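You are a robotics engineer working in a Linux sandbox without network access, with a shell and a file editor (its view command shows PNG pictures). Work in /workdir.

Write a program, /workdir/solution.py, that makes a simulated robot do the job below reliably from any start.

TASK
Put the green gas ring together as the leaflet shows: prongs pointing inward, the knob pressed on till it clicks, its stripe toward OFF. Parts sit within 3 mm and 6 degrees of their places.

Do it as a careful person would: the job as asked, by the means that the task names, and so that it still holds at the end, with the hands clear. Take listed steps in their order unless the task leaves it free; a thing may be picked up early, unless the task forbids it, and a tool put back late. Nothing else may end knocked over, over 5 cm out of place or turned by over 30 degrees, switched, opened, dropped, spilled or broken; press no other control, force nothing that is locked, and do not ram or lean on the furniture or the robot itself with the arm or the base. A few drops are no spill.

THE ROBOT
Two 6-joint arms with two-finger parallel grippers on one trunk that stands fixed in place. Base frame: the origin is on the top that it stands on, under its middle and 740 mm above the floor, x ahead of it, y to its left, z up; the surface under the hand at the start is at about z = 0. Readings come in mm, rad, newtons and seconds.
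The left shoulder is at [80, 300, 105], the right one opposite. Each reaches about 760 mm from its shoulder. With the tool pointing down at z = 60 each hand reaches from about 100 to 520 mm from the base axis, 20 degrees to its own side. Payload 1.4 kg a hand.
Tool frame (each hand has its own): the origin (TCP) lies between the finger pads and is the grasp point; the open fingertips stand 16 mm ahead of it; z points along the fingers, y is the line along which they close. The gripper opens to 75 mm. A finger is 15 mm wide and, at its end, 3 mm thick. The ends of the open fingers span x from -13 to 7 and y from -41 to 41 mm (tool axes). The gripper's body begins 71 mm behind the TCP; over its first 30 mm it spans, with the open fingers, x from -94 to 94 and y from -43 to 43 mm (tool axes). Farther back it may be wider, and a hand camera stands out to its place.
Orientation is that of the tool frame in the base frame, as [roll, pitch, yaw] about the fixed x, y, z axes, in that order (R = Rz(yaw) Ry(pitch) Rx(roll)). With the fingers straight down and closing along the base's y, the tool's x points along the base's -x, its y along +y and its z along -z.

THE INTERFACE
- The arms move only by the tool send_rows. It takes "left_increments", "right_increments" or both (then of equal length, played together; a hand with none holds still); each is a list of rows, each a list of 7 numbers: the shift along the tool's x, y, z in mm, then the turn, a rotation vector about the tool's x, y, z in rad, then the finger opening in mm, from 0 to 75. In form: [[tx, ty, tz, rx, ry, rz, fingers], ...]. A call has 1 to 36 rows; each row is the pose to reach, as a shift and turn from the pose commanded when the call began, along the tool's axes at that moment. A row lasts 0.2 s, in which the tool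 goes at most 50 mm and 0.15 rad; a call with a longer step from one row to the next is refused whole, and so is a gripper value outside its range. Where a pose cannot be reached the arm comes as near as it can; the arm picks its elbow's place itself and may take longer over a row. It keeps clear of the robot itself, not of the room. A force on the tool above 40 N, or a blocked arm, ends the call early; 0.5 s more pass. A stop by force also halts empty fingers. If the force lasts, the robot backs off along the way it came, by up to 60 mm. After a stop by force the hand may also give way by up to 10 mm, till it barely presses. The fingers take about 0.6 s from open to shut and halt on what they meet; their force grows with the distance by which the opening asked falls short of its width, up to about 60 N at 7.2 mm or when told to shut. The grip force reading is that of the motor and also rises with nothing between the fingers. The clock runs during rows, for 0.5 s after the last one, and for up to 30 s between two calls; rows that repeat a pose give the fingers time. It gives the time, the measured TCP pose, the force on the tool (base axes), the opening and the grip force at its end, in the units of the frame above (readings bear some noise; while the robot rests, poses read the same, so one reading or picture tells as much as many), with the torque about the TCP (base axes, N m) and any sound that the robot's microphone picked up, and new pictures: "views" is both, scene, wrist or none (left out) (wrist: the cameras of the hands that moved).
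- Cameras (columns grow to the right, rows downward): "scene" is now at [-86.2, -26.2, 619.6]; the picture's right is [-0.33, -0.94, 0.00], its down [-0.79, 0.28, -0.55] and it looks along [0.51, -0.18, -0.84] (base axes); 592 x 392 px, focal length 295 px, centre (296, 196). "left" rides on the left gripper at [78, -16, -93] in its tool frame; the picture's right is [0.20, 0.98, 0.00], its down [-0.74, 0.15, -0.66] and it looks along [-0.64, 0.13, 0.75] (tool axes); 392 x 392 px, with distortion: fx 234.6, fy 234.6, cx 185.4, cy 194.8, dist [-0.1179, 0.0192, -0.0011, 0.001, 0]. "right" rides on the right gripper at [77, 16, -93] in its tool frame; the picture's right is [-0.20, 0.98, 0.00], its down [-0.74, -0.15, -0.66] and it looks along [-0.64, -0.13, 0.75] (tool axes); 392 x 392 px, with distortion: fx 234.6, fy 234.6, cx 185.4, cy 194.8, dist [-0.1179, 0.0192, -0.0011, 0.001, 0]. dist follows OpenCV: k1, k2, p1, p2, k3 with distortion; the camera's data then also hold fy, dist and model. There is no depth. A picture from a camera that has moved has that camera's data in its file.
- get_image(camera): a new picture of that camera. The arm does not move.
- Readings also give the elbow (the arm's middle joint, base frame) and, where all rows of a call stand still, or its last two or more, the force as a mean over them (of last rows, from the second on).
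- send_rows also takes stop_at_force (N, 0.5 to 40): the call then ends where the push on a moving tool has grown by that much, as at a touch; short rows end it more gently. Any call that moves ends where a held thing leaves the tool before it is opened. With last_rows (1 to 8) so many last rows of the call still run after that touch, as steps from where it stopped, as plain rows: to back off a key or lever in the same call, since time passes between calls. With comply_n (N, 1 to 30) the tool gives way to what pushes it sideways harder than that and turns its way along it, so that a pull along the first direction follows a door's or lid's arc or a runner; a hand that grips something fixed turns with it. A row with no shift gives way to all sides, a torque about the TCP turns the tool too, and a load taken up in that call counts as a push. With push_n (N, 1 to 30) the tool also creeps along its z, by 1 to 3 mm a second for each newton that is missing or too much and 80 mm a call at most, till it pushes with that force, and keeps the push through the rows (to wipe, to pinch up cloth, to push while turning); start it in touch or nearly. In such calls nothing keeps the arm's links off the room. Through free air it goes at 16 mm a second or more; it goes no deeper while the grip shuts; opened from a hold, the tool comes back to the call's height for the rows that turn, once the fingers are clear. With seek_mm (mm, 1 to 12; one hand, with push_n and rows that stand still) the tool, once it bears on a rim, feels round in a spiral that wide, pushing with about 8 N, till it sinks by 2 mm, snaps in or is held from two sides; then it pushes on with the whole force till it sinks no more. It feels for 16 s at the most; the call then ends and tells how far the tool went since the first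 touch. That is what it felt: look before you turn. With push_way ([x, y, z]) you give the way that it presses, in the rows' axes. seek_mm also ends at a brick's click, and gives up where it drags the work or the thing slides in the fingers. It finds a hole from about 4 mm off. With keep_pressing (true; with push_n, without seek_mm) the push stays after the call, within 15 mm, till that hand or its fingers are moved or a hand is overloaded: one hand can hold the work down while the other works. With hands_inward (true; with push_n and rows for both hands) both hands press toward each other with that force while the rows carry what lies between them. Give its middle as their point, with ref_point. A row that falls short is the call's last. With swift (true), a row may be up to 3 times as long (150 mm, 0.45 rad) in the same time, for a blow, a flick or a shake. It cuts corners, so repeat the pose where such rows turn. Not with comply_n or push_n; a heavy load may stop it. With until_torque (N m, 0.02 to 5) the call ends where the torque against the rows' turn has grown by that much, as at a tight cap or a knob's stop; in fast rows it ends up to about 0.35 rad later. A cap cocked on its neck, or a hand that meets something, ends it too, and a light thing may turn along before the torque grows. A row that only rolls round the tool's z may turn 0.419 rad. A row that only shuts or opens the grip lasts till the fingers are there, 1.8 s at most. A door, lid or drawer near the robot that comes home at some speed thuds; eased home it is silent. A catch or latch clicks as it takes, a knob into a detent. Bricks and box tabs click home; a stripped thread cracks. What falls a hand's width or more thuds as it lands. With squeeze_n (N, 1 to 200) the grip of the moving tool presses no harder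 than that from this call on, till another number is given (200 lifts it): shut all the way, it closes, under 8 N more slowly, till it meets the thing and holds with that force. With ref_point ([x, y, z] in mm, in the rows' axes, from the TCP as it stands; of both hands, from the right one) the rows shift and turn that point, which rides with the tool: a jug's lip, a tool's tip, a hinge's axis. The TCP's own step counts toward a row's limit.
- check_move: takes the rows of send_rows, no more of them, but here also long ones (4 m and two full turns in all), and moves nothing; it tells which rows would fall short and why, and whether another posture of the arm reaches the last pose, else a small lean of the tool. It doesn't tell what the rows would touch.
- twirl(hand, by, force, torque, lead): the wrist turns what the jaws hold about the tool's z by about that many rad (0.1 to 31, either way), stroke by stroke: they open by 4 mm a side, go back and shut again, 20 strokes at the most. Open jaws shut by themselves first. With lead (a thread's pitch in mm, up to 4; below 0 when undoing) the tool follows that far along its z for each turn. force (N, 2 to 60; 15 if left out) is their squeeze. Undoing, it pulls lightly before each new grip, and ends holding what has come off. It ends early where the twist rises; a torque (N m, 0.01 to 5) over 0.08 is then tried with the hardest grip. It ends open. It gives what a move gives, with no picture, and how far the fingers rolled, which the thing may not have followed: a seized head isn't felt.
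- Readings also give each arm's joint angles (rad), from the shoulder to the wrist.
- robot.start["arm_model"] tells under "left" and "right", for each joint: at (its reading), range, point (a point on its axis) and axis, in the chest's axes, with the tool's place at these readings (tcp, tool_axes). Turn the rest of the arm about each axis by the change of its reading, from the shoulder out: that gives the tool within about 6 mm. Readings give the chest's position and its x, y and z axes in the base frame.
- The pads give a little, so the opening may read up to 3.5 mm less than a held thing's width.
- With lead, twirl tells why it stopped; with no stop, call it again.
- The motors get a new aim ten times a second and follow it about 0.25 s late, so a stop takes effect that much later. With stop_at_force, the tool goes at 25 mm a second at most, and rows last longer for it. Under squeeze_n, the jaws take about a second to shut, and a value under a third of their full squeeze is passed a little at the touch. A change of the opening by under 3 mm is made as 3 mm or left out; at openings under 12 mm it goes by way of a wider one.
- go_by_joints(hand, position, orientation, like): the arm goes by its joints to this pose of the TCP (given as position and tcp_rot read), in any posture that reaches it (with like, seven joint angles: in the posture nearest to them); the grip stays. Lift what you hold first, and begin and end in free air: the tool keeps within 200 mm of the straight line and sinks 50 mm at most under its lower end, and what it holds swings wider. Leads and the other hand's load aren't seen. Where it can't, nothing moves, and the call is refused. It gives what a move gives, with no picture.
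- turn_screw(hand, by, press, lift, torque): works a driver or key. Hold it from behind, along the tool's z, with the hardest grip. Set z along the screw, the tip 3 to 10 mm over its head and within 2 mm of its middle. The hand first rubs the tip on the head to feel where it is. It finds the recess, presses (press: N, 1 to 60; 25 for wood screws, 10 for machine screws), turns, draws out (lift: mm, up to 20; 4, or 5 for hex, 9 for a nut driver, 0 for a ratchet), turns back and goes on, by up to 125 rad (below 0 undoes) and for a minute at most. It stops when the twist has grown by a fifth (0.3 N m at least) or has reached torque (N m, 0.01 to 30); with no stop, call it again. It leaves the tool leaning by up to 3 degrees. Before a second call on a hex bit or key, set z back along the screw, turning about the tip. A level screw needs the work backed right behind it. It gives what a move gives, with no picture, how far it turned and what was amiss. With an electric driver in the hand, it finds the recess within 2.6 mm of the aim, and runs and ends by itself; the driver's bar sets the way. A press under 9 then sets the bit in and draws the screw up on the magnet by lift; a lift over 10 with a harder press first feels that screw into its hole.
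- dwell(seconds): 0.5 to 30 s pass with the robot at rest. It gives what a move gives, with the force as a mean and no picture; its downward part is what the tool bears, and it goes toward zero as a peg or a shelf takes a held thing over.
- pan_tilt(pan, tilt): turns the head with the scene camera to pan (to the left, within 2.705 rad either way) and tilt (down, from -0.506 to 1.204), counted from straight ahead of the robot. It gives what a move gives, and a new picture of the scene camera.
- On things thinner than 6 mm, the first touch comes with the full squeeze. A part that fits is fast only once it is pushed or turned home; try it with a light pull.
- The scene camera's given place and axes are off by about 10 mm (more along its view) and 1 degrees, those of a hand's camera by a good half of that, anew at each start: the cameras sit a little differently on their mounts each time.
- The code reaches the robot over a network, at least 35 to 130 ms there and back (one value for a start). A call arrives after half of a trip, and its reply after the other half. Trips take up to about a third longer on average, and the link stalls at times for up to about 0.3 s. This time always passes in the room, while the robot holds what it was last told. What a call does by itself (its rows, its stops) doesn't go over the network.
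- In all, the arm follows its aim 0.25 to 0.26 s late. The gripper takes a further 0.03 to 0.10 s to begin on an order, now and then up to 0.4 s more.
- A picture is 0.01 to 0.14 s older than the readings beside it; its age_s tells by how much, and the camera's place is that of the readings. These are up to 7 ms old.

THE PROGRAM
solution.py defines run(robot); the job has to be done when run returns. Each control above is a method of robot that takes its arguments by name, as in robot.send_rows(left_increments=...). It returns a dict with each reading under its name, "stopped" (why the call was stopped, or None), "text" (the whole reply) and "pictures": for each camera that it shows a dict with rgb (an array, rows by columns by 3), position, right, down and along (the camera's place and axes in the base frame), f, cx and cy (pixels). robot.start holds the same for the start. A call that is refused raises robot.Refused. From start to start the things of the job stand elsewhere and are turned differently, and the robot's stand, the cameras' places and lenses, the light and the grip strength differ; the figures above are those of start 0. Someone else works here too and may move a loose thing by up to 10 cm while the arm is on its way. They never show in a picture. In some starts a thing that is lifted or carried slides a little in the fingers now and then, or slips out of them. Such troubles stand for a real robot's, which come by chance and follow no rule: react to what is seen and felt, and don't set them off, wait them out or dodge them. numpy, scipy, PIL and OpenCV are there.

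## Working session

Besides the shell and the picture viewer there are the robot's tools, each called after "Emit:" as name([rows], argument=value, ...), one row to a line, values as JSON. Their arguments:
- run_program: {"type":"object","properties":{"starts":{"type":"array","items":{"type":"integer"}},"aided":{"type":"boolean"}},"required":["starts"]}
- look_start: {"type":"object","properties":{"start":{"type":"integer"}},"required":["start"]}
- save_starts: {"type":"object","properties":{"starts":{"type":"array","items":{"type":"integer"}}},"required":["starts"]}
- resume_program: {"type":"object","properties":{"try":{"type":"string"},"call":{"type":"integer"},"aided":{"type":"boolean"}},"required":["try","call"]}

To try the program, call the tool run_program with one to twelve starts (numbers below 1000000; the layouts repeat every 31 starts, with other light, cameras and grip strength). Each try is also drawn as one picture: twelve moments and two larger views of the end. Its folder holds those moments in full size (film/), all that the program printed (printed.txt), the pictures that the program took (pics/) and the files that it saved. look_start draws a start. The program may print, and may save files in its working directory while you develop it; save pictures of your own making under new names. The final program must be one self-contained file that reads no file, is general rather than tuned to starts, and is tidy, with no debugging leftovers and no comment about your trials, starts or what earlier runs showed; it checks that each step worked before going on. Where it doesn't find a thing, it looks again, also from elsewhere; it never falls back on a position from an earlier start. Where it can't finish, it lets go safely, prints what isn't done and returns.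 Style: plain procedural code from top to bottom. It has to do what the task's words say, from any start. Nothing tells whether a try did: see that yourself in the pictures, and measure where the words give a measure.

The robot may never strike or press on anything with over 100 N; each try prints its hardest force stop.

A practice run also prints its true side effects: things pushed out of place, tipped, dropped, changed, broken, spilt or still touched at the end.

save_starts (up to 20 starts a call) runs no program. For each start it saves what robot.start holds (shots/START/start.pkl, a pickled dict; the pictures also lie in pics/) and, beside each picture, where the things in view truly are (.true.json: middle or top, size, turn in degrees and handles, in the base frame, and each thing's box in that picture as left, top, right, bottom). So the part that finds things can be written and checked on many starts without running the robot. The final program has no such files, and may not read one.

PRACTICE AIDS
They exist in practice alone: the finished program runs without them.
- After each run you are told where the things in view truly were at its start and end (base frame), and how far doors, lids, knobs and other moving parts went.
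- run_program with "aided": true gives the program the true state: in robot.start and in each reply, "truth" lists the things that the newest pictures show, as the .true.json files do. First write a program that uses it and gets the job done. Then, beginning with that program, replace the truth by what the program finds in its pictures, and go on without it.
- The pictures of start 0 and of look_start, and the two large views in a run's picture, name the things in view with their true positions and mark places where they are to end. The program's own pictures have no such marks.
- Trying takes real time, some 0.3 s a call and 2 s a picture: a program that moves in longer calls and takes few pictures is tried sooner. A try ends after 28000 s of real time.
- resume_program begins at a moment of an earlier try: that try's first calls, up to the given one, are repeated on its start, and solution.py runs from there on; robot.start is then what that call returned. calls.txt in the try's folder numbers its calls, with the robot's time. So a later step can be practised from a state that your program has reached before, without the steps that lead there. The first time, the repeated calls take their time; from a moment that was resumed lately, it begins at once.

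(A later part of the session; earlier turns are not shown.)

```bash
cd /workdir; wc -l src/*; cat src/h_move.py src/j_plan.py
```

```text
   92 src/a_geo.py
   56 src/b_arm.py
   68 src/c_mesh.py
   88 src/d_shapes.py
  237 src/e_fit.py
   99 src/f_belief.py
   91 src/g_room.py
  230 src/h_move.py
  195 src/j_plan.py
  105 src/k_a_prong.py
  268 src/k_hand.py
  284 src/l_find.py
  149 src/m_run.py
 1962 total
# ---------------------------------------------------------------------------
# Moving
# ---------------------------------------------------------------------------

PARKED = -1.15

now = {}


class Setback(Exception):
    """A step did not go as it should."""


class Lost(Setback):
    """A thing is not where it was."""

    def __init__(self, name):
        super().__init__(f"lost sight of the {name}")
        self.name = name


class Hopeless(Exception):
    """The job cannot be finished."""


def call(control, **arguments):
    """Uses one of the robot's controls and keeps its reply as the newest reading."""
    try:
        now["reading"] = getattr(now["robot"], control)(**arguments)
    except now["robot"].Refused as refusal:
        raise Setback(f"{control} was refused: {refusal}") from None
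    now["snaps"] += "snap" in str(now["reading"].get("heard"))
    return now["reading"]


def reading(hand, name):
    return now["reading"][f"{hand}_{name}"]


def measured(hand):
    return pose(reading(hand, "position"), Rotation.from_euler("xyz", reading(hand, "tcp_rot")).as_matrix())


def joints(hand):
    return inverse(hand, measured(hand))


def tool(hand):
    return true_tool(hand, joints(hand))


def aim_for(hand, T):
    """The reading at which the tool truly is at T."""
    return forward(hand, joints_for(hand, T))


def take_aim(hand):
    """Makes the commanded pose a known one: that where the tool is."""
    now["aim"][hand] = measured(hand)
    with suppress(Setback):
        call("go_by_joints", hand=hand, position=list(map(float, reading(hand, "position"))),
             orientation=list(map(float, reading(hand, "tcp_rot"))))


def rows_to(hand, aims):
    rows, last = [], np.zeros(3)
    for T in aims:
        twist = twist_to(now["aim"][hand], T)
        last = min(twist[3:], twist[3:] - 2 * np.pi * unit(twist[3:]), key=lambda turn: norm(turn - last))
        rows.append([*map(float, twist[:3]), *map(float, last), now["opening"][hand]])
    return {f"{hand}_increments": rows}


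def in_reach(hand, aims):
    """Asks the robot whether it can go through these poses without meeting itself."""
    some = [aims[int(i)] for i in np.linspace(0, len(aims) - 1, min(len(aims), 36)).round()]
    try:
        now["why"] = now["robot"].check_move(**rows_to(hand, some))["text"]
        return "every row is in reach" in now["why"]
    except now["robot"].Refused as e:
        now["why"] = str(e)
        return False


def move(hand, aims):
    """Plays poses as rows."""
    while aims:
        count = next((i for i, T in enumerate(aims[:36]) if norm(twist_to(now["aim"][hand], T)[3:]) > 2), 36)
        part, aims = aims[:count], aims[count:]
        reply = call("send_rows", **rows_to(hand, part))
        now["aim"][hand] = part[-1]
        if reply["stopped"] or "out of reach" in reply["text"]:
            take_aim(hand)
            if reply["stopped"]:
                raise Setback(f"the {hand} arm was stopped: {reply['stopped']}")
            return


def line(A, B, mm=12.0):
    twist = twist_to(A, B)
    count = int(max(norm(twist[:3]) / mm, norm(twist[3:]) / 0.08)) + 1
    return [nudge(A, twist * (i + 1) / count) for i in range(count)]


def set_fingers(hand, opening):
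    now["opening"][hand] = float(opening)
    move(hand, [now["aim"][hand]] * 4)


def joint_steps(hand, postures, mm=30.0):
    """Postures along straight lines in joint space, near enough together to be rows."""
    steps = [postures[0]]
    for a, b in zip(postures, postures[1:]):
        tools = [forward(hand, q) for q in np.linspace(a, b, 7)]
        twists = np.array([twist_to(A, B) for A, B in zip(tools, tools[1:])])
        count = int(6 * max(norm(twists[:, :3]).max() / mm, norm(twists[:, 3:]).max() / 0.125)) + 1
        steps += list(np.linspace(a, b, count + 1)[1:])
    return steps


def raised(hand, q, mm):
    """The tool that much higher: straight up, or swung up from the shoulder where the wrist cannot follow."""
    T = forward(hand, q)
    higher = inverse(hand, pose(mm * UP) @ T)
    return higher if leeway(higher) > 0.03 else q - np.array([0, mm / max(norm((T[:3, 3] - foot(hand))[:2]), 200), 0, 0, 0, 0])


def high_posture(turn, roll=0.0):
    return np.array([turn, -0.1, 1.6, 1.3, np.pi / 2, roll])


def folded_posture(turn, roll=0.0):
    return np.array([turn, -0.6, 1.97, 1.5, np.pi / 2, roll])


def travel_boxes():
    """The obstacles and the layer in which loose things lie."""
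    return [*obstacles.values(), box(np.eye(4), [-2000, -2000, -100], [2000, 2000, 45])]


def span(hand):
    return max(reading(hand, "gripper_width"), now["opening"][hand])


def carried_balls(hand):
    balls = [gripper_balls(hand, span(hand)), tip_balls(span(hand))]
    if hand in now["held"]:
        balls.append(shape_balls(now["held"][hand]["shape"], now["held"][hand]["pose"]))
    return np.vstack(balls)


def ways(hand, goal):
    """Ways to a posture that keep 20 mm from everything, or gain that gap as they leave their ends; short ones first."""
    start, balls, boxes = inverse(hand, now["aim"][hand]), carried_balls(hand), travel_boxes()

    def detours(q):
        up = raised(hand, q, 40)
        return [[], [up], [raised(hand, q, 90)], [up, high_posture(q[0], q[5])], [up, high_posture(0.6 * q[0], q[5])],
                [raised(hand, q, 60), high_posture(q[0])], [up, folded_posture(q[0])], [folded_posture(q[0])]]

    candidates = [[start, *out, *back[::-1], goal] for out in detours(start) for back in detours(goal)]
    for postures in sorted(candidates, key=lambda c: (np.abs(np.diff(c, axis=0)) @ [1, 1, 1, 0.5, 0.5, 0.3]).sum()):
        if any(leeway(q) < 0.01 for q in postures[1:]):
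            continue
        steps = joint_steps(hand, postures)
        aims = [forward(hand, q) for q in steps]
        gone = np.r_[0, np.cumsum(norm(np.diff([T[:3, 3] for T in aims], axis=0)))][:, None]
        found = np.array([np.r_[arm_gaps(hand, q, balls, boxes), fold_gap(hand, q, span(hand)) + 20] for q in steps])
        if (found + 2 > np.minimum(20, np.minimum(found[0] + 0.15 * gone, found[-1] + 0.15 * (gone[-1] - gone)))).all():
            yield aims[1:]


def can_stand(hand, *poses):
    """Asks the robot whether the tool could come down through these poses."""
    postures = [joints_for(hand, T) for T in poses]
    start = inverse(hand, now["aim"][hand])
    steps = joint_steps(hand, [start, high_posture(start[0], start[5]), high_posture(postures[0][0], postures[0][5]), *postures])
    return in_reach(hand, [forward(hand, q) for q in steps])


def travel(hand, goal, then=()):
    """Goes to a posture, if there is a way and the poses that are to follow are in reach too."""
    for aims, _ in zip(ways(hand, goal), range(3)):
        if in_reach(hand, aims) and (not then or in_reach(hand, aims[::3] + aims[-1:] + list(then))):
            move(hand, line(now["aim"][hand], aims[0], 15)[:-1] + aims + aims[-1:])
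            return True
    return False


def park(hand, turn=PARKED):
    """Folds the arm away; as it is turned by default, it hides the least from the head."""
    goal = folded_posture(turn)
    return np.abs(inverse(hand, now["aim"][hand]) - goal).max() < 0.03 or travel(hand, goal)


def lift(hand):
    q = inverse(hand, now["aim"][hand])
    aims = [forward(hand, p) for p in joint_steps(hand, [q, raised(hand, q, 15), raised(hand, q, 35)], 5)[1:]]
    if in_reach(hand, aims):
        move(hand, aims)


def snap(hand):
    shot = dict(now["robot"].get_image(camera=hand)["pictures"][hand], hand=hand, joints=joints(hand),
                opening=reading(hand, "gripper_width"))
    return dict(shot, free=beside_fingers(shot))


def without_load(shot):
    """The same picture with the pixels of the held part left out."""
    held = now["held"].get(shot["hand"])
    if held is None:
        return shot
    return dict(shot, free=shot["free"] & ~covered(shot, held["shape"], inv(mount(shot["hand"])) @ held["pose"]))


def viewpoints(hand, point, distance, seed=0):
    """Postures from which the hand's camera has a point in its clear upper half, good ones first."""
    rng, ray = np.random.default_rng(seed), unit(np.array([0, -0.33, 1]))
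    balls, boxes, rated = carried_balls(hand), travel_boxes(), []
    for _ in range(400):
        lean, far = rng.uniform(-0.5, 0.5), distance * rng.uniform(0.9, 1.6)
        R = rot([*rng.normal(0, 0.15, 2), 0]) @ rz(rng.uniform(-np.pi, np.pi)) @ ry(lean) @ DOWN
        q = joints_for(hand, pose(point - R @ apply(mount(hand), far * ray), R))
        glare = max(0.5 - np.arccos(-UP @ R @ mount(hand)[:3, :3] @ ray), 0)
        if leeway(q) > 0.06 and arm_gaps(hand, q, balls, boxes)[:-1].min() > 25 and fold_gap(hand, q, span(hand)) > 10:
            rated.append((far / distance + 0.5 * max(-lean, 0) + glare, q))
    return [q for _, q in sorted(rated, key=lambda r: r[0])]


# ---------------------------------------------------------------------------
# The kit, and the choice of hand, grip and halfway stops
# ---------------------------------------------------------------------------

PRONG_THICKNESS, LIGHT_PUSH = 6, 6
TILTS = (0, 8, 16, 23, 29, 34, 39, -10, -19, -27, -34)


def grips(tips, width, opening, turns=(0,), tilts=TILTS, x=0, cost=0, frame=np.eye(4)):
    """Tool poses in a part's frame: the fingertips that high, the tool tilted about the line along which they close."""
    return [dict(pose=frame @ pose([x, 0, tips + 6 * np.cos(tilt) + 7 * abs(np.sin(tilt))], rz(turn) @ ry(-tilt) @ DOWN)
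                 @ pose([0, 0, -10]), width=width, opening=opening, cost=cost + 3 * tilt ** 2)
            for turn in np.multiply(turns, DEG) for tilt in np.multiply(tilts, DEG)]


def kind(shape, grips, clear, entry, seats, round=True, push=LIGHT_PUSH):
    """clear: the rise that frees the open fingers; entry: how deep the part goes into its seat; push: the force for that."""
    return dict(shape=shape, grips=grips, clear=clear, entry=entry, seats=seats, round=round, push=push)


KINDS = {
    "dish": kind(dish_shape(), grips(0, 3, 26, (0, 180), frame=pose([0, 60.6, 6], rx(-14 * DEG))), 24, 17,
                 [pose([0, 0, 56.8])]),
    "head": kind(head_shape(), grips(11.5, 54, 74) + grips(11.5, 54, 64, cost=1), 28, 12.5, [pose([0, 0, 61.5])]),
    "ring": kind(ring_shape(), grips(3, 54, 74) + grips(3, 54, 64, cost=1), 22, 6, [pose([0, 0, 86.5])]),
    "cap": kind(cap_shape(), grips(6.5, 57, 75) + grips(6.5, 57, 66, cost=1), 21, 6.7, [pose([0, 0, 93.7])]),
    "prong": kind(prong_shape(), grips(46, PRONG_THICKNESS, 24, (0, 180), TILTS + (46, 53), x=1)
                  + grips(50, 62, 75, (90, -90), x=20.1, cost=12), 30, 14,
                  [T @ pose([0, 0, 56.5], rz(np.pi)) for T in SOCKETS], False, 13),
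    "knob": kind(knob_shape(), grips(12.5, 10.4, 32, (0, 180)) + grips(14.5, 10.4, 32, (0, 180), (45, 49))
                 + grips(2, 33.6, 52, range(0, 360, 20), TILTS + (44,), cost=2.5), 30, 8.5,
                 [pose([SPINDLE_X, 0, 59.5])], False, 30),
}
BASES = {"stove": stove_shape(), "rack": rack_shape(), "leaflet": leaflet_shape()}

PRONGS = [f"prong {k}" for k in range(4)]
ORDER = ["dish", "head", "ring", "cap", *PRONGS, "knob"]

things = {}


def note(name, T, on=None):
    """Records where a thing is: T is in the frame of the stove or rack that it is on, else in the base frame."""
    things[name] = dict(pose=T, on=on)
    now["last place"][name] = where(name)[:3, 3] * [1, 1, 0]
    for each in [name] + [n for n in things if things[n]["on"] == name]:
        low, high = bounds(shape_of(each))
        pad = [0, 5, 0] if each.startswith("prong") else 0
        obstacles[each] = box(where(each), low - pad, high + pad)


def forget(name):
    now["amiss"].discard(name)
    things.pop(name, None)
    obstacles.pop(name, None)


def kind_of(name):
    return KINDS[name.split()[0]]


def shape_of(name):
    return BASES[name] if name in BASES else kind_of(name)["shape"]


def radius_of(name):
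    return bounds(shape_of(name))[1][1]


def in_room(site):
    return where(site["on"]) @ site["pose"] if site["on"] else site["pose"]


def where(name):
    return in_room(things[name])


def on_stove(name):
    return name in things and things[name]["on"] == "stove"


def seated(name):
    return on_stove(name) and name not in now["amiss"]


def loaded(base, but=None):
    """The shape of the stove or rack with all that is on it."""
    return joined([BASES[base]] + [moved(shape_of(n), t["pose"]) for n, t in things.items() if t["on"] == base and n != but],
                  mix=BASES[base]["mix"])


def rise_at(name, site):
    return max(kind_of(name)["clear"], kind_of(name)["entry"] + 10 if site["on"] else 0)


def stances(hand, name, site, grips, caution=1.0):
    """For each grip, the (cost, turn of the part) pairs with which the hand can take or leave a part at a site."""
    T, rise = in_room(site), pose(rise_at(name, site) * UP)
    boxes = [b for n, b in obstacles.items() if n != name]
    beside = [b for n, b in obstacles.items() if n not in (name, "table", site["on"])
              and not (site["on"] and n in things and things[n]["on"] == site["on"])]
    turns = np.arange(0, 360, 12) * DEG if kind_of(name)["round"] else [0.0]
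    if name == "dish" and site["on"]:
        turns = [turn for turn in turns if abs(wrap(4 * turn)) < 100 * DEG]
    result, least = [], 0.005 + 0.007 * caution
    for grip in grips:
        balls, tips = gripper_balls(hand, grip["opening"]), tip_balls(grip["opening"])
        result.append([])
        for turn in turns:
            hold = T @ pose(R=rz(turn)) @ grip["pose"]
            q = joints_for(hand, hold)
            if leeway(q) < least or leeway(above := joints_for(hand, rise @ hold)) < least:
                continue
            fold = min(fold_gap(hand, q, grip["opening"]), fold_gap(hand, above, grip["opening"])) + 9 - 6 * caution
            gap = min(arm_gaps(hand, q, balls, boxes).min(), gaps(apply(hold, tips[:, :3]), tips[:, 3], beside).min())
            if gap > 1 + 3 * caution and fold > 1:
                strain = 0.04 / min(leeway(q), leeway(above))
                result[-1].append((1.5 * strain + strain ** 3 + 8 / gap + 20 / fold + 0.05 * q[5] ** 2, turn))
        result[-1].sort()
    return result


def grip_cost(hand, grip):
    return 5 + grip["cost"] + 2 * sum(h == hand and g is grip for h, g in now["failed grips"])


def legs(name, source, target):
    """The ways to carry a part between two sites, each given by its stances for both hands; cheap ones first."""
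    found = [dict(cost=cost + leaves[0][0] + grip_cost(hand, grip), hand=hand, grip=grip, turn=turn, last_turn=leaves[0][1])
             for hand in SIDE for grip, takes, leaves in zip(kind_of(name)["grips"], source[hand], target[hand])
             if leaves for cost, turn in takes]
    return sorted(found, key=lambda leg: leg["cost"])


def all_stances(name, site):
    return {hand: stances(hand, name, site, kind_of(name)["grips"]) for hand in SIDE}


def leg_costs(name, options):
    """What the cheapest leg costs between each two sites, which are given by their stances."""
    best = np.array([[found[0][0] if found else np.inf for hand in SIDE for found in option[hand]] for option in options])
    return (best[:, None] + best + [grip_cost(hand, grip) for hand in SIDE for grip in kind_of(name)["grips"]]).min(2)


def bare_sites(name, middle):
    """Places among the kit, near a point, where a part can be set down, to be taken again with another hand or grip."""
    boxes = [b for n, b in obstacles.items() if n not in (name, "table")] + [PEDESTAL[hand][0] for hand in SIDE]
    bare = cv2.convexHull(np.vstack(room["kit"])[:, :2].astype(np.float32))
    chosen = []
    for p in sorted(grid_round(middle, 450, 30) + 10 * UP, key=lambda p: norm(p - middle)):
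        if (len(chosen) < 8 and all(norm(p - c) > 80 for c in chosen) and gaps(p[None], radius_of(name) + 30, boxes).min() > 0
                and cv2.pointPolygonTest(bare, tuple(p[:2]), True) > radius_of(name)):
            chosen.append(p)
    yaws = [0] if kind_of(name)["round"] else np.arange(0, 360, 60) * DEG
    return [dict(pose=flat(p[0], p[1], yaw), on=None) for p in chosen for yaw in yaws]


def plan_part(name):
    """The part, the next site on its way to its seat, and the legs that lead there."""
    seat = min(kind_of(name)["seats"], key=lambda T: norm((where("stove") @ T - where(name))[:3, 3]))
    sites = [things[name], dict(pose=seat, on="stove")]
    options = [all_stances(name, site) for site in sites]
    if leg_costs(name, options)[0, 1] > 13 and name not in PRONGS:
        sites += bare_sites(name, (where(name) + in_room(sites[1]))[:3, 3] / 2)
        options += [all_stances(name, site) for site in sites[2:]]
    costs, toward = dijkstra(leg_costs(name, options), indices=1, return_predecessors=True)
    if np.isinf(costs[0]):
        raise Setback(f"the {name} is out of reach")
    return name, sites[toward[0]], legs(name, options[0], options[toward[0]])


def free_sites():
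    """The sockets of the stove and the slots of the rack that no prong stands in."""
    sites = [dict(pose=T, on="stove") for T in KINDS["prong"]["seats"]] + [dict(pose=T, on="rack") for T in SLOTS]
    return [site for site in sites if site["on"] in things
            and all(norm((in_room(site) - where(name))[:3, 3]) > 20 for name in PRONGS if name in obstacles)]


def plan_prong():
    """The same for the prongs, which may stop at any free slot or socket; the socket that is hardest to serve comes first."""
    standing, free = [name for name in PRONGS if name in obstacles], free_sites()
    options = [all_stances(name, things[name]) for name in standing] + [all_stances("prong", site) for site in free]
    waiting = [i for i, name in enumerate(standing) if not seated(name)]
    steps = leg_costs("prong", options)
    steps[:, [i for i, name in enumerate(standing) if seated(name)]] -= 3
    costs, before, _ = dijkstra(steps, indices=waiting, return_predecessors=True, min_only=True)
    ends = [i for i, site in enumerate(free, len(standing)) if site["on"] == "stove" and costs[i] < np.inf]
    if not ends:
        raise Setback("the prongs are out of reach")
    end = max(ends, key=lambda i: costs[i])
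    while before[end] >= len(standing):
        end = before[end]
    return standing[before[end]], free[end - len(standing)], legs("prong", options[before[end]], options[end])
```

```bash
cd /workdir; cat src/k_a_prong.py src/k_hand.py
```

```text
# ---------------------------------------------------------------------------
# How a prong sits in the fingers. The camera sees it edge on, where only its corners show how far it has slid
# ---------------------------------------------------------------------------

PAD = np.array([1.0, 52.0])
SLID, STRAYED, PITCHED = np.meshgrid(np.arange(-3, 22.1, 0.5), np.arange(-4, 4.1, 0.5), np.arange(-6, 6.1, 0.5) * DEG, indexing="ij")
SLIDES = SLID[:, 0, 0]
CORNER_WEIGHTS = (3.5, 3.5, 1.5, 2, 2, 1.5, 1.5)
CORNER_X, CORNER_Z = np.meshgrid(np.arange(-10, 10.1, 0.5), np.arange(-28, 9.1, 0.5), indexing="ij")


def bell(*deviations):
    return np.exp(-0.5 * sum(d * d for d in deviations))


def corner_map(shot, T, slid, k, rim):
    """The log odds that corner k of the prong at T (camera frame) is shifted by CORNER_X and CORNER_Z; None if it is hidden.

    A corner shows as a step in brightness across the prong's thickness, with even iron on its inner side.
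    """
    corner, lowered = PRONG_OUTLINE[k], T @ pose(-slid * UP)
    eye = inv(lowered)[[0, 2], 3]
    ends = [PRONG_OUTLINE[(k + s) % 7] for s in (-1, 1)
            if unit(eye - corner) @ (s * unit(PRONG_OUTLINE[(k + s) % 7] - corner)[::-1] * [1, -1]) > 0.08]
    across = np.linspace(-2, 2, 5)
    across = across[~hidden(apply(lowered, [(corner[0], y, corner[1]) for y in across]), apply(lowered, shape_of("prong")["triangles"]))]
    if not ends or len(across) < 2:
        return None
    x, z = corner[0] + CORNER_X, corner[1] + CORNER_Z
    if corner[1] == 0:
        x, z = x + 0.6 * np.sign(corner[0]) * np.clip(rim - z, -1, 1), np.maximum(z, rim)
    X = apply(T, np.stack(np.broadcast_arrays(x[..., None], across, z[..., None]), -1)).reshape(-1, 3)
    seen = np.float32(~hidden(X, shot["fingers"]) & in_picture(shot, X)).reshape(-1, len(across))
    uv, ways = project(shot, X), [np.diff(project(shot, apply(lowered, [(p[0], 0, p[1]) for p in (corner, end)])), axis=0) for end in ends]

    def profile(way, pixels):
        colours = sample(shot["smooth"], uv[:, None] + unit(way) * pixels[:, None]).reshape(*seen.shape, len(pixels), 3)
        return (colours * seen[..., None, None]).sum(1) / np.maximum(seen.sum(1), 1)[:, None, None]

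    inside = np.array([profile(way, np.linspace(1.6, np.clip(norm(way[0]) - 1.2, 1.7, 7), 5)) for way in ways])
    tone = np.log((inside.mean((0, 2)) + 4) / (shot["iron"] + 4))
    over = profile(max(ways, key=norm), np.arange(-2.25, 2.3, 0.75))
    steps = ((over[:, 2:] - over[:, :-2]) ** 2).sum(2)
    merit = (bell(np.maximum(tone.mean(1) - 0.3, 0) / 0.15, (tone[:, 2] - tone[:, 0]) / 0.15)
             * steps[:, 2] / (steps[:, 2] + 4 * inside.var(2).sum(2).mean(0) + 100) * steps[:, 2] / (steps.max(1) + 1e-6))
    merit = gaussian_filter(maximum_filter(merit.reshape(x.shape), (1, 2)), 0.7)
    return np.minimum(seen.sum(1) / 3, 1).reshape(x.shape) * np.log((0.1 + merit) / 0.3)


def slide_evidence(shot, T, slid, rim):
    """The log odds that a picture gives to each way of sitting in the fingers."""
    fingers = moved(fingers_shape(shot["opening"]), inv(mount(shot["hand"])))
    smooth = cv2.GaussianBlur(shot["rgb"].astype(np.float32), (0, 0), 0.5)
    on_fingers = above_gripper() & ~widened(np.uint8(~covered(shot, fingers, np.eye(4), 0)), 3)
    shot = dict(shot, free=above_gripper(), fingers=fingers["triangles"], smooth=smooth, iron=np.median(smooth[on_fingers], axis=0))
    total = np.zeros(SLID.shape)
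    for k, (x, z) in enumerate(PRONG_OUTLINE - PAD):
        if (odds := corner_map(shot, T, slid, k, rim)) is not None:
            cells = [2 * (STRAYED + z * PITCHED - CORNER_X.min()), 2 * (-SLID - x * PITCHED - CORNER_Z.min())]
            total += CORNER_WEIGHTS[k] * map_coordinates(odds, cells, order=1, mode="nearest")
    return total


def begin_prong(held):
    held.update(gripped=held["pose"], slid=0.0, chances=bell(SLIDES + 0.5), evidence=None, looks=0, presses=0)


def square_up(shot, held, mm, degrees):
    """Fits the prong's faces, which tell how it lies across the pads."""
    guess = inv(mount(shot["hand"])) @ held["pose"]
    fit = locate(shot, held["shape"], guess, spread(0.01, mm, 0.01, degrees, 0.01, 1.5 * degrees), tries=2)
    if fit and fit["share"] > 0.35:
        change = held["pose"] @ inv(guess) @ fit["pose"] @ inv(held["pose"])
        held.update(pose=change @ held["pose"], gripped=change @ held["gripped"])


def follow_prong(shot, held, seat, pressed):
    """Updates where the prong sits in the fingers, over a seat (camera frame) on which it may just have been pressed."""
    square_up(shot, held, *((1.0, 1.0) if held["looks"] < 2 else (0.4, 0.4)))
    T = inv(mount(shot["hand"])) @ held["gripped"]
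    height = (inv(seat) @ T)[2, 3]
    evidence = slide_evidence(shot, T, held["slid"], SOCKET_DEPTH - height)
    held["looks"] += 1
    held["presses"] += pressed
    loosened = np.maximum(SLID, 0) + 3 * min(held["presses"], 3)
    usual = bell(STRAYED / (0.5 + 0.05 * loosened), PITCHED / (0.5 + 0.09 * loosened) / DEG)
    usual /= usual.sum((1, 2), keepdims=True)
    before = gaussian_filter(held["chances"] / held["chances"].sum(), 0.6)
    further = np.cumsum(before) / np.cumsum(before).sum()
    chances = (before + (0.2 if held["looks"] < 3 else 0.04) * further) * (usual * np.exp(evidence)).sum((1, 2))
    if pressed:
        foot = height - SLIDES
        chances *= 0.01 + bell((foot + 0.5) / 1.8) + bell((foot - SOCKET_DEPTH + 1) / 1.8) + 0.2 * ((foot > 0) & (foot < SOCKET_DEPTH))
    near = bell((SLIDES - SLIDES[gaussian_filter(chances, 2).argmax()]) / 2.5) * chances
    slid = near @ SLIDES / near.sum()
    if held["evidence"] is not None and abs(slid - held["slid"]) < 2 and not pressed:
        evidence = (evidence + held["evidence"]) / 2
    weights = bell((SLID - slid) / 0.7) * usual * np.exp(evidence)
    strayed, pitched = (np.average(values, weights=weights) for values in (STRAYED, PITCHED))
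    shift = pose([PAD[0] + strayed, 0, PAD[1] - slid], ry(pitched)) @ pose([-PAD[0], 0, -PAD[1]])
    held.update(pose=held["gripped"] @ shift, slid=slid, chances=chances, evidence=evidence,
                sure=chances[np.abs(SLIDES - slid) < 3].sum() > 0.9 * chances.sum())
    trace("   prong", slid, shift[0, 3], pitched / DEG, held["sure"], height - slid)


# ---------------------------------------------------------------------------
# Taking a part and putting it down, by what the hand's camera shows
# ---------------------------------------------------------------------------

SHIVER = np.array([0.6, 1.3, -1.3, 1.1, 1.1, 1.1]) * DEG


def settle(hand, T, mm=0.8, point=(0, 0, 0)):
    """Brings a point of the tool to its place at T. A dying shiver undoes the joints' friction; their sag is aimed off."""
    goal = joints_for(hand, T)
    for _ in range(4):
        q = np.clip(goal + now["sag"][hand], LOWEST, HIGHEST)
        shiver = SHIVER * np.minimum(1, np.minimum(q - LOWEST, HIGHEST - q) / np.abs(SHIVER))
        shiver *= np.clip(fold_gap(hand, q, span(hand)) / 15, 0.4, 1)
        aims = [forward(hand, q + a * (-1) ** i * shiver) for i, a in enumerate(np.r_[np.linspace(0.9, 0.1, 14), 0, 0])]
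        move(hand, line(now["aim"][hand], aims[-1]) + aims)
        now["sag"][hand] = np.clip(now["sag"][hand] + 0.5 * (goal - joints(hand)), -1.2 * DEG, 1.2 * DEG)
        miss = apply(T, point) - apply(tool(hand), point)
        trace("     settle", miss, now["sag"][hand] / DEG * [1, 1, 1, DEG, DEG, DEG], leeway(q))
        if norm(miss * [1, 1, 0.4]) < mm:
            break


def slide(hand, shift, mm=4.0):
    """Shifts the tool in a straight line from where it is aimed."""
    T = true_tool(hand, inverse(hand, now["aim"][hand]))
    aims = [aim_for(hand, U) for U in line(T, pose(shift) @ T, mm)]
    move(hand, aims + aims[-1:])


def see_base(shot, base):
    """Where the stove or the rack is, as this picture shows it."""
    slot = "stove" if base == "stove" else "loose"
    if base == "rack":
        suppose(slot, where("rack"), on_table(6, 2.5))
    fit = sight_standing(without_load(shot), slot, loaded(base), 0.27 if base == "stove" else 0.45)
    if fit is None:
        raise Lost(base)
    note(base, place_of(slot))
    return camera_of(shot) @ fit["pose"]


def see_thing(shot, name, mm):
    """Where a part is, as this picture shows it, if it is within about mm of where it was."""
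    site = things[name]
    if site["on"]:
        return see_base(shot, site["on"]) @ site["pose"]
    suppose("loose", site["pose"], on_table(mm, 0.1 if kind_of(name)["round"] else min(2 * mm, 15)))
    fit = sight_standing(shot, "loose", shape_of(name), 0.42)
    if fit is None:
        raise Lost(name)
    note(name, place_of("loose"))
    if name == "knob" and turned_round(shot, fit["pose"]):
        raise Lost(name)
    return camera_of(shot) @ fit["pose"]


def turned_round(shot, T):
    """Whether the knob at T (camera frame) shows its stripe at the wrong end of the fin."""
    points = np.array([[[(s * x, y, 26.9) for y in np.linspace(-2.5, 2.5, 7)] for x in range(5, 13)] for s in (1, -1)])
    grey = sample(brightness(shot, shape_of("knob"), 0.6), project(shot, apply(T, points)).reshape(16, 7, 2))
    stripe, plain = np.median(grey.max(1).reshape(2, 8), axis=1)
    return stripe < plain and unit(inv(T)[:3, 3] - 26.9 * UP)[2] > 0.35


def holding(hand):
    return reading(hand, "gripper_width") > 0.45 * now["held"][hand]["grip"]["width"]


def see_held(hand, site, pressed=False):
    """Updates where the part sits in the hand, and gives the pose of the site under it, from a new picture."""
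    held, shot, blockers = now["held"][hand], snap(hand), []
    if not holding(hand):
        raise Setback(f"the {held['name']} has left the fingers")
    base = see_base(shot, site["on"]) if site["on"] else np.eye(4)
    behind = inv(camera_of(shot)) @ base
    if held["grip"]["width"] == PRONG_THICKNESS:
        follow_prong(shot, held, behind @ site["pose"], pressed)
        return base @ site["pose"]
    if site["on"]:
        own = apply(inv(mount(hand)) @ held["pose"], held["shape"]["triangles"])
        shot["free"] = shot["free"] & ~lined(shot, loaded(site["on"]), behind, [own])
        blockers = [apply(behind, loaded(site["on"])["triangles"])]
    follow_part(shot, held, blockers, pressed)
    return base @ site["pose"]


def follow_part(shot, held, blockers, pressed):
    """Fits the held part where it was in the fingers and farther off; it has slid if that explains the picture better."""
    hand = shot["hand"]
    doubt = held["doubt"] + (in_fingers(held, 0.5, 0.7) if pressed else in_fingers(held, 0.15, 0.15))
    wide = doubt + in_fingers(held, 0.8, 3.5) + spread(0, 0, 5, 0, 0, 0)
    fit, slid = (locate(shot, held["shape"], inv(mount(hand)) @ held["pose"], covariance, blockers) for covariance in (doubt, wide))
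    trace("   held", held["name"], *[f["share"] if f else None for f in (fit, slid)])
    if slid and slid["merit"] > max(0.45, fit["share"] + 0.03 if fit else 0):
        trace("SLID", held["name"], twist_to(inv(mount(hand)) @ held["pose"], slid["pose"]))
        fit, doubt = slid, wide
    if fit and fit["merit"] > 0.35:
        held.update(pose=mount(hand) @ fit["pose"], doubt=np.linalg.inv(np.linalg.inv(doubt) + 0.5 * fit["information"]))


def in_fingers(held, mm, degrees):
    """The covariance of a held part's pose, which the pads leave free mainly within their plane."""
    A = adjoint(inv(held["pose"]))
    across, twist = min(mm, 0.6), min(degrees, 2.5 if held["name"] == "dish" else 1.0)
    return A @ spread(mm, across, mm, twist, degrees, twist) @ A.T


def approach(name, site, choices):
    """Goes to look at a part from above the first of these legs' grips that the robot finds in reach."""
    for leg in choices[:60]:
        hand, grip = leg["hand"], leg["grip"]
        park(other(hand))
        set_fingers(hand, grip["opening"])
        hold, leave = (in_room(s) @ pose(R=rz(turn)) @ grip["pose"]
                       for s, turn in ((things[name], leg["turn"]), (site, leg["last_turn"])))
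        near = pose(rise_at(name, things[name]) * UP) @ hold
        inward = pose(4 * unit((foot(hand) - hold[:3, 3]) * [1, 1, 0]) - 2 * UP)
        if (can_stand(hand, pose(rise_at(name, site) * UP) @ leave, leave)
                and travel(hand, raised(hand, joints_for(hand, near), 35), [aim_for(hand, T) for T in (near, inward @ hold)])):
            return leg
    raise Setback(f"no way to take the {name}")


def take(name, leg, site):
    hand, grip = leg["hand"], pose(R=rz(leg["turn"])) @ leg["grip"]["pose"]
    rise = rise_at(name, things[name]) * UP
    T = where(name)
    for _ in range(4):
        settle(hand, pose(rise) @ T @ grip, 0.8)
        T = see_thing(snap(hand), name, 3)
        miss = twist_to(pose(rise) @ T @ grip, tool(hand))
        if norm(miss[:2]) < 1.2 and norm(miss[3:]) < 1.2 * DEG:
            break
    for _ in range(3):
        shift = (T @ grip)[:3, 3] - tool(hand)[:3, 3]
        if abs(shift[2]) > 0.6:
            slide(hand, shift * [0, 0, 1])
    T = see_thing(snap(hand), name, 1.5)
    off = twist_to(tool(hand), T @ grip)
    trace("grip", name, off)
    set_fingers(hand, 0)
    width = reading(hand, "gripper_width")
    if width < 1.4 or abs(width - leg["grip"]["width"]) > 3.8:
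        raise Lost(name)
    inside = nudge(np.eye(4), off * [1, 0, 1, 0, 1, name == "knob" and leg["grip"]["width"] > 20]) @ inv(grip)
    held = now["held"][hand] = dict(name=name, shape=shape_of(name), grip=leg["grip"], pose=inside,
                                    sites=(site, things[name]), tries=0, sure=True, snaps=now["snaps"])
    held["doubt"] = in_fingers(held, 1.2, 1.5)
    if leg["grip"]["width"] == PRONG_THICKNESS:
        begin_prong(held)
    forget(name)
    slide(hand, rise + 3 * UP)
    see_held(hand, held["sites"][1])


def carry(hand, site):
    """Brings the held part over a site and gives its place there, turned as suits the arm."""
    held = now["held"][hand]
    name, grip = held["name"], dict(held["grip"], pose=inv(held["pose"]))
    for _, turn in stances(hand, name, site, [grip], 0)[0][:8]:
        seat = site["pose"] @ pose(R=rz(turn))
        hold = in_room(dict(site, pose=seat)) @ grip["pose"]
        near = pose(rise_at(name, site) * UP) @ hold
        if travel(hand, raised(hand, joints_for(hand, near), 25), [aim_for(hand, T) for T in (near, hold)]):
            return dict(site, pose=seat)
    raise Setback(f"no way to carry the {name}")


def see_miss(hand, site, pressed=False):
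    """The site's pose and how far the held part is from it, as a new picture shows them."""
    seat = see_held(hand, site, pressed)
    return seat, twist_to(seat, tool(hand) @ now["held"][hand]["pose"])


def line_up(hand, site):
    """Holds the part just over its place."""
    held = now["held"][hand]
    low = (kind_of(held["name"])["entry"] if site["on"] else 3) + 4.5
    for look in range(8):
        seat, miss = see_miss(hand, site)
        trace("align", held["name"], miss)
        if low - 3.5 < miss[2] < low + 3 and norm(miss[:2]) < 0.7 and norm(miss[3:] * [1, 1, 0.5]) < 0.9 * DEG:
            break
        if miss[2] > low + 22 or norm(miss[:2]) > 5 or (look < 2 and miss[2] > low + 5 and not held["sure"]):
            settle(hand, pose((low + 12) * UP) @ seat @ inv(held["pose"]), 3, held["pose"][:3, 3])
        else:
            settle(hand, pose(low * UP) @ seat @ inv(held["pose"]), 0.6, held["pose"][:3, 3])


def press(hand, force, **options):
    """Lowers the tool till it pushes straight down with that force."""
    T = tool(hand)
    way = twist_to(aim_for(hand, T), aim_for(hand, pose(-UP) @ T))[:3]
    call("send_rows", **rows_to(hand, [now["aim"][hand]] * (3 if options else 14)), push_n=force,
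         push_way=list(map(float, way)), **options)
    trace("press", now["reading"]["text"].split("\n"), reading(hand, "contact_force"))
    take_aim(hand)


def let_go(hand, site):
    held = now["held"].pop(hand)
    set_fingers(hand, min(held["grip"]["opening"], held["grip"]["width"] + (14 if held["grip"]["width"] < 60 else 7)))
    note(held["name"], site["pose"], site["on"])
    slide(hand, (kind_of(held["name"])["clear"] + 2 - 0.7 * max(held.get("slid", 0), 0)) * UP)


def clicked(hand):
    held = now["held"][hand]
    return held["name"] == "knob" and now["snaps"] > held["snaps"]


def put(hand, site):
    """Sets the held part down. On the stove or rack it feels for the seat, and a tight part then gets a firm push."""
    name = now["held"][hand]["name"]
    site, entry, push = carry(hand, site), kind_of(name)["entry"], kind_of(name)["push"]
    if not site["on"]:
        line_up(hand, site)
        press(hand, 2)
        return let_go(hand, site)
    for width in (3, 4, 3, 5):
        line_up(hand, site)
        press(hand, push, seek_mm=width)
        if push > LIGHT_PUSH and not clicked(hand):
            press(hand, push)
        if clicked(hand):
            trace("after", name, np.zeros(6))
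            return let_go(hand, site)
        _, miss = see_miss(hand, site, True)
        trace("after", name, miss)
        if name != "knob" and miss[2] < 0.45 * entry + 0.5 and norm(miss[:2]) < 5 and norm(miss[3:5]) < 5 * DEG:
            return let_go(hand, site)
        slide(hand, (entry + 8 - miss[2]) * UP)
    raise Setback(f"the {name} does not go into its place")


def see_placed(shot, name, site):
    """The fit of a part at a site on the stove or rack, with how far it is from there; None if that is out of sight."""
    base = inv(camera_of(shot)) @ see_base(shot, site["on"])
    blockers = [apply(base, loaded(site["on"], name)["triangles"])]
    fit = locate(shot, shape_of(name), base @ site["pose"], spread(2, 2, 3, 3, 3, 0.1 if kind_of(name)["round"] else 4), blockers)
    if fit is None or fit["amount"] < 25:
        return None
    fit["miss"] = twist_to(base @ site["pose"], fit["pose"])
    trace("placed", name, fit["share"], int(fit["amount"]), fit["miss"])
    return fit


def check_placed(name, shot):
    """Makes sure that a part sits as it should, looking from elsewhere as long as there is doubt."""
    site, fits = things[name], []
    for look in range(3):
        shot = look_at(in_room(site)[:3, 3], 190) if look else shot
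        if shot and (fit := see_placed(shot, name, site)):
            if fit["share"] > 0.33 and np.abs(fit["miss"][:3]).max() < 3 and norm(fit["miss"][3:5]) < 5 * DEG:
                return
            fits.append(fit)
    if len(fits) < 2:
        return
    best = max(fits, key=lambda fit: fit["share"])
    if best["share"] < 0.33:
        raise Lost(name)
    note(name, nudge(site["pose"], best["miss"] * [1, 1, 1, 0, 0, 0]), site["on"])
    if site["on"] == "stove":
        now["amiss"].add(name)
    raise Setback(f"the {name} does not sit right")
```

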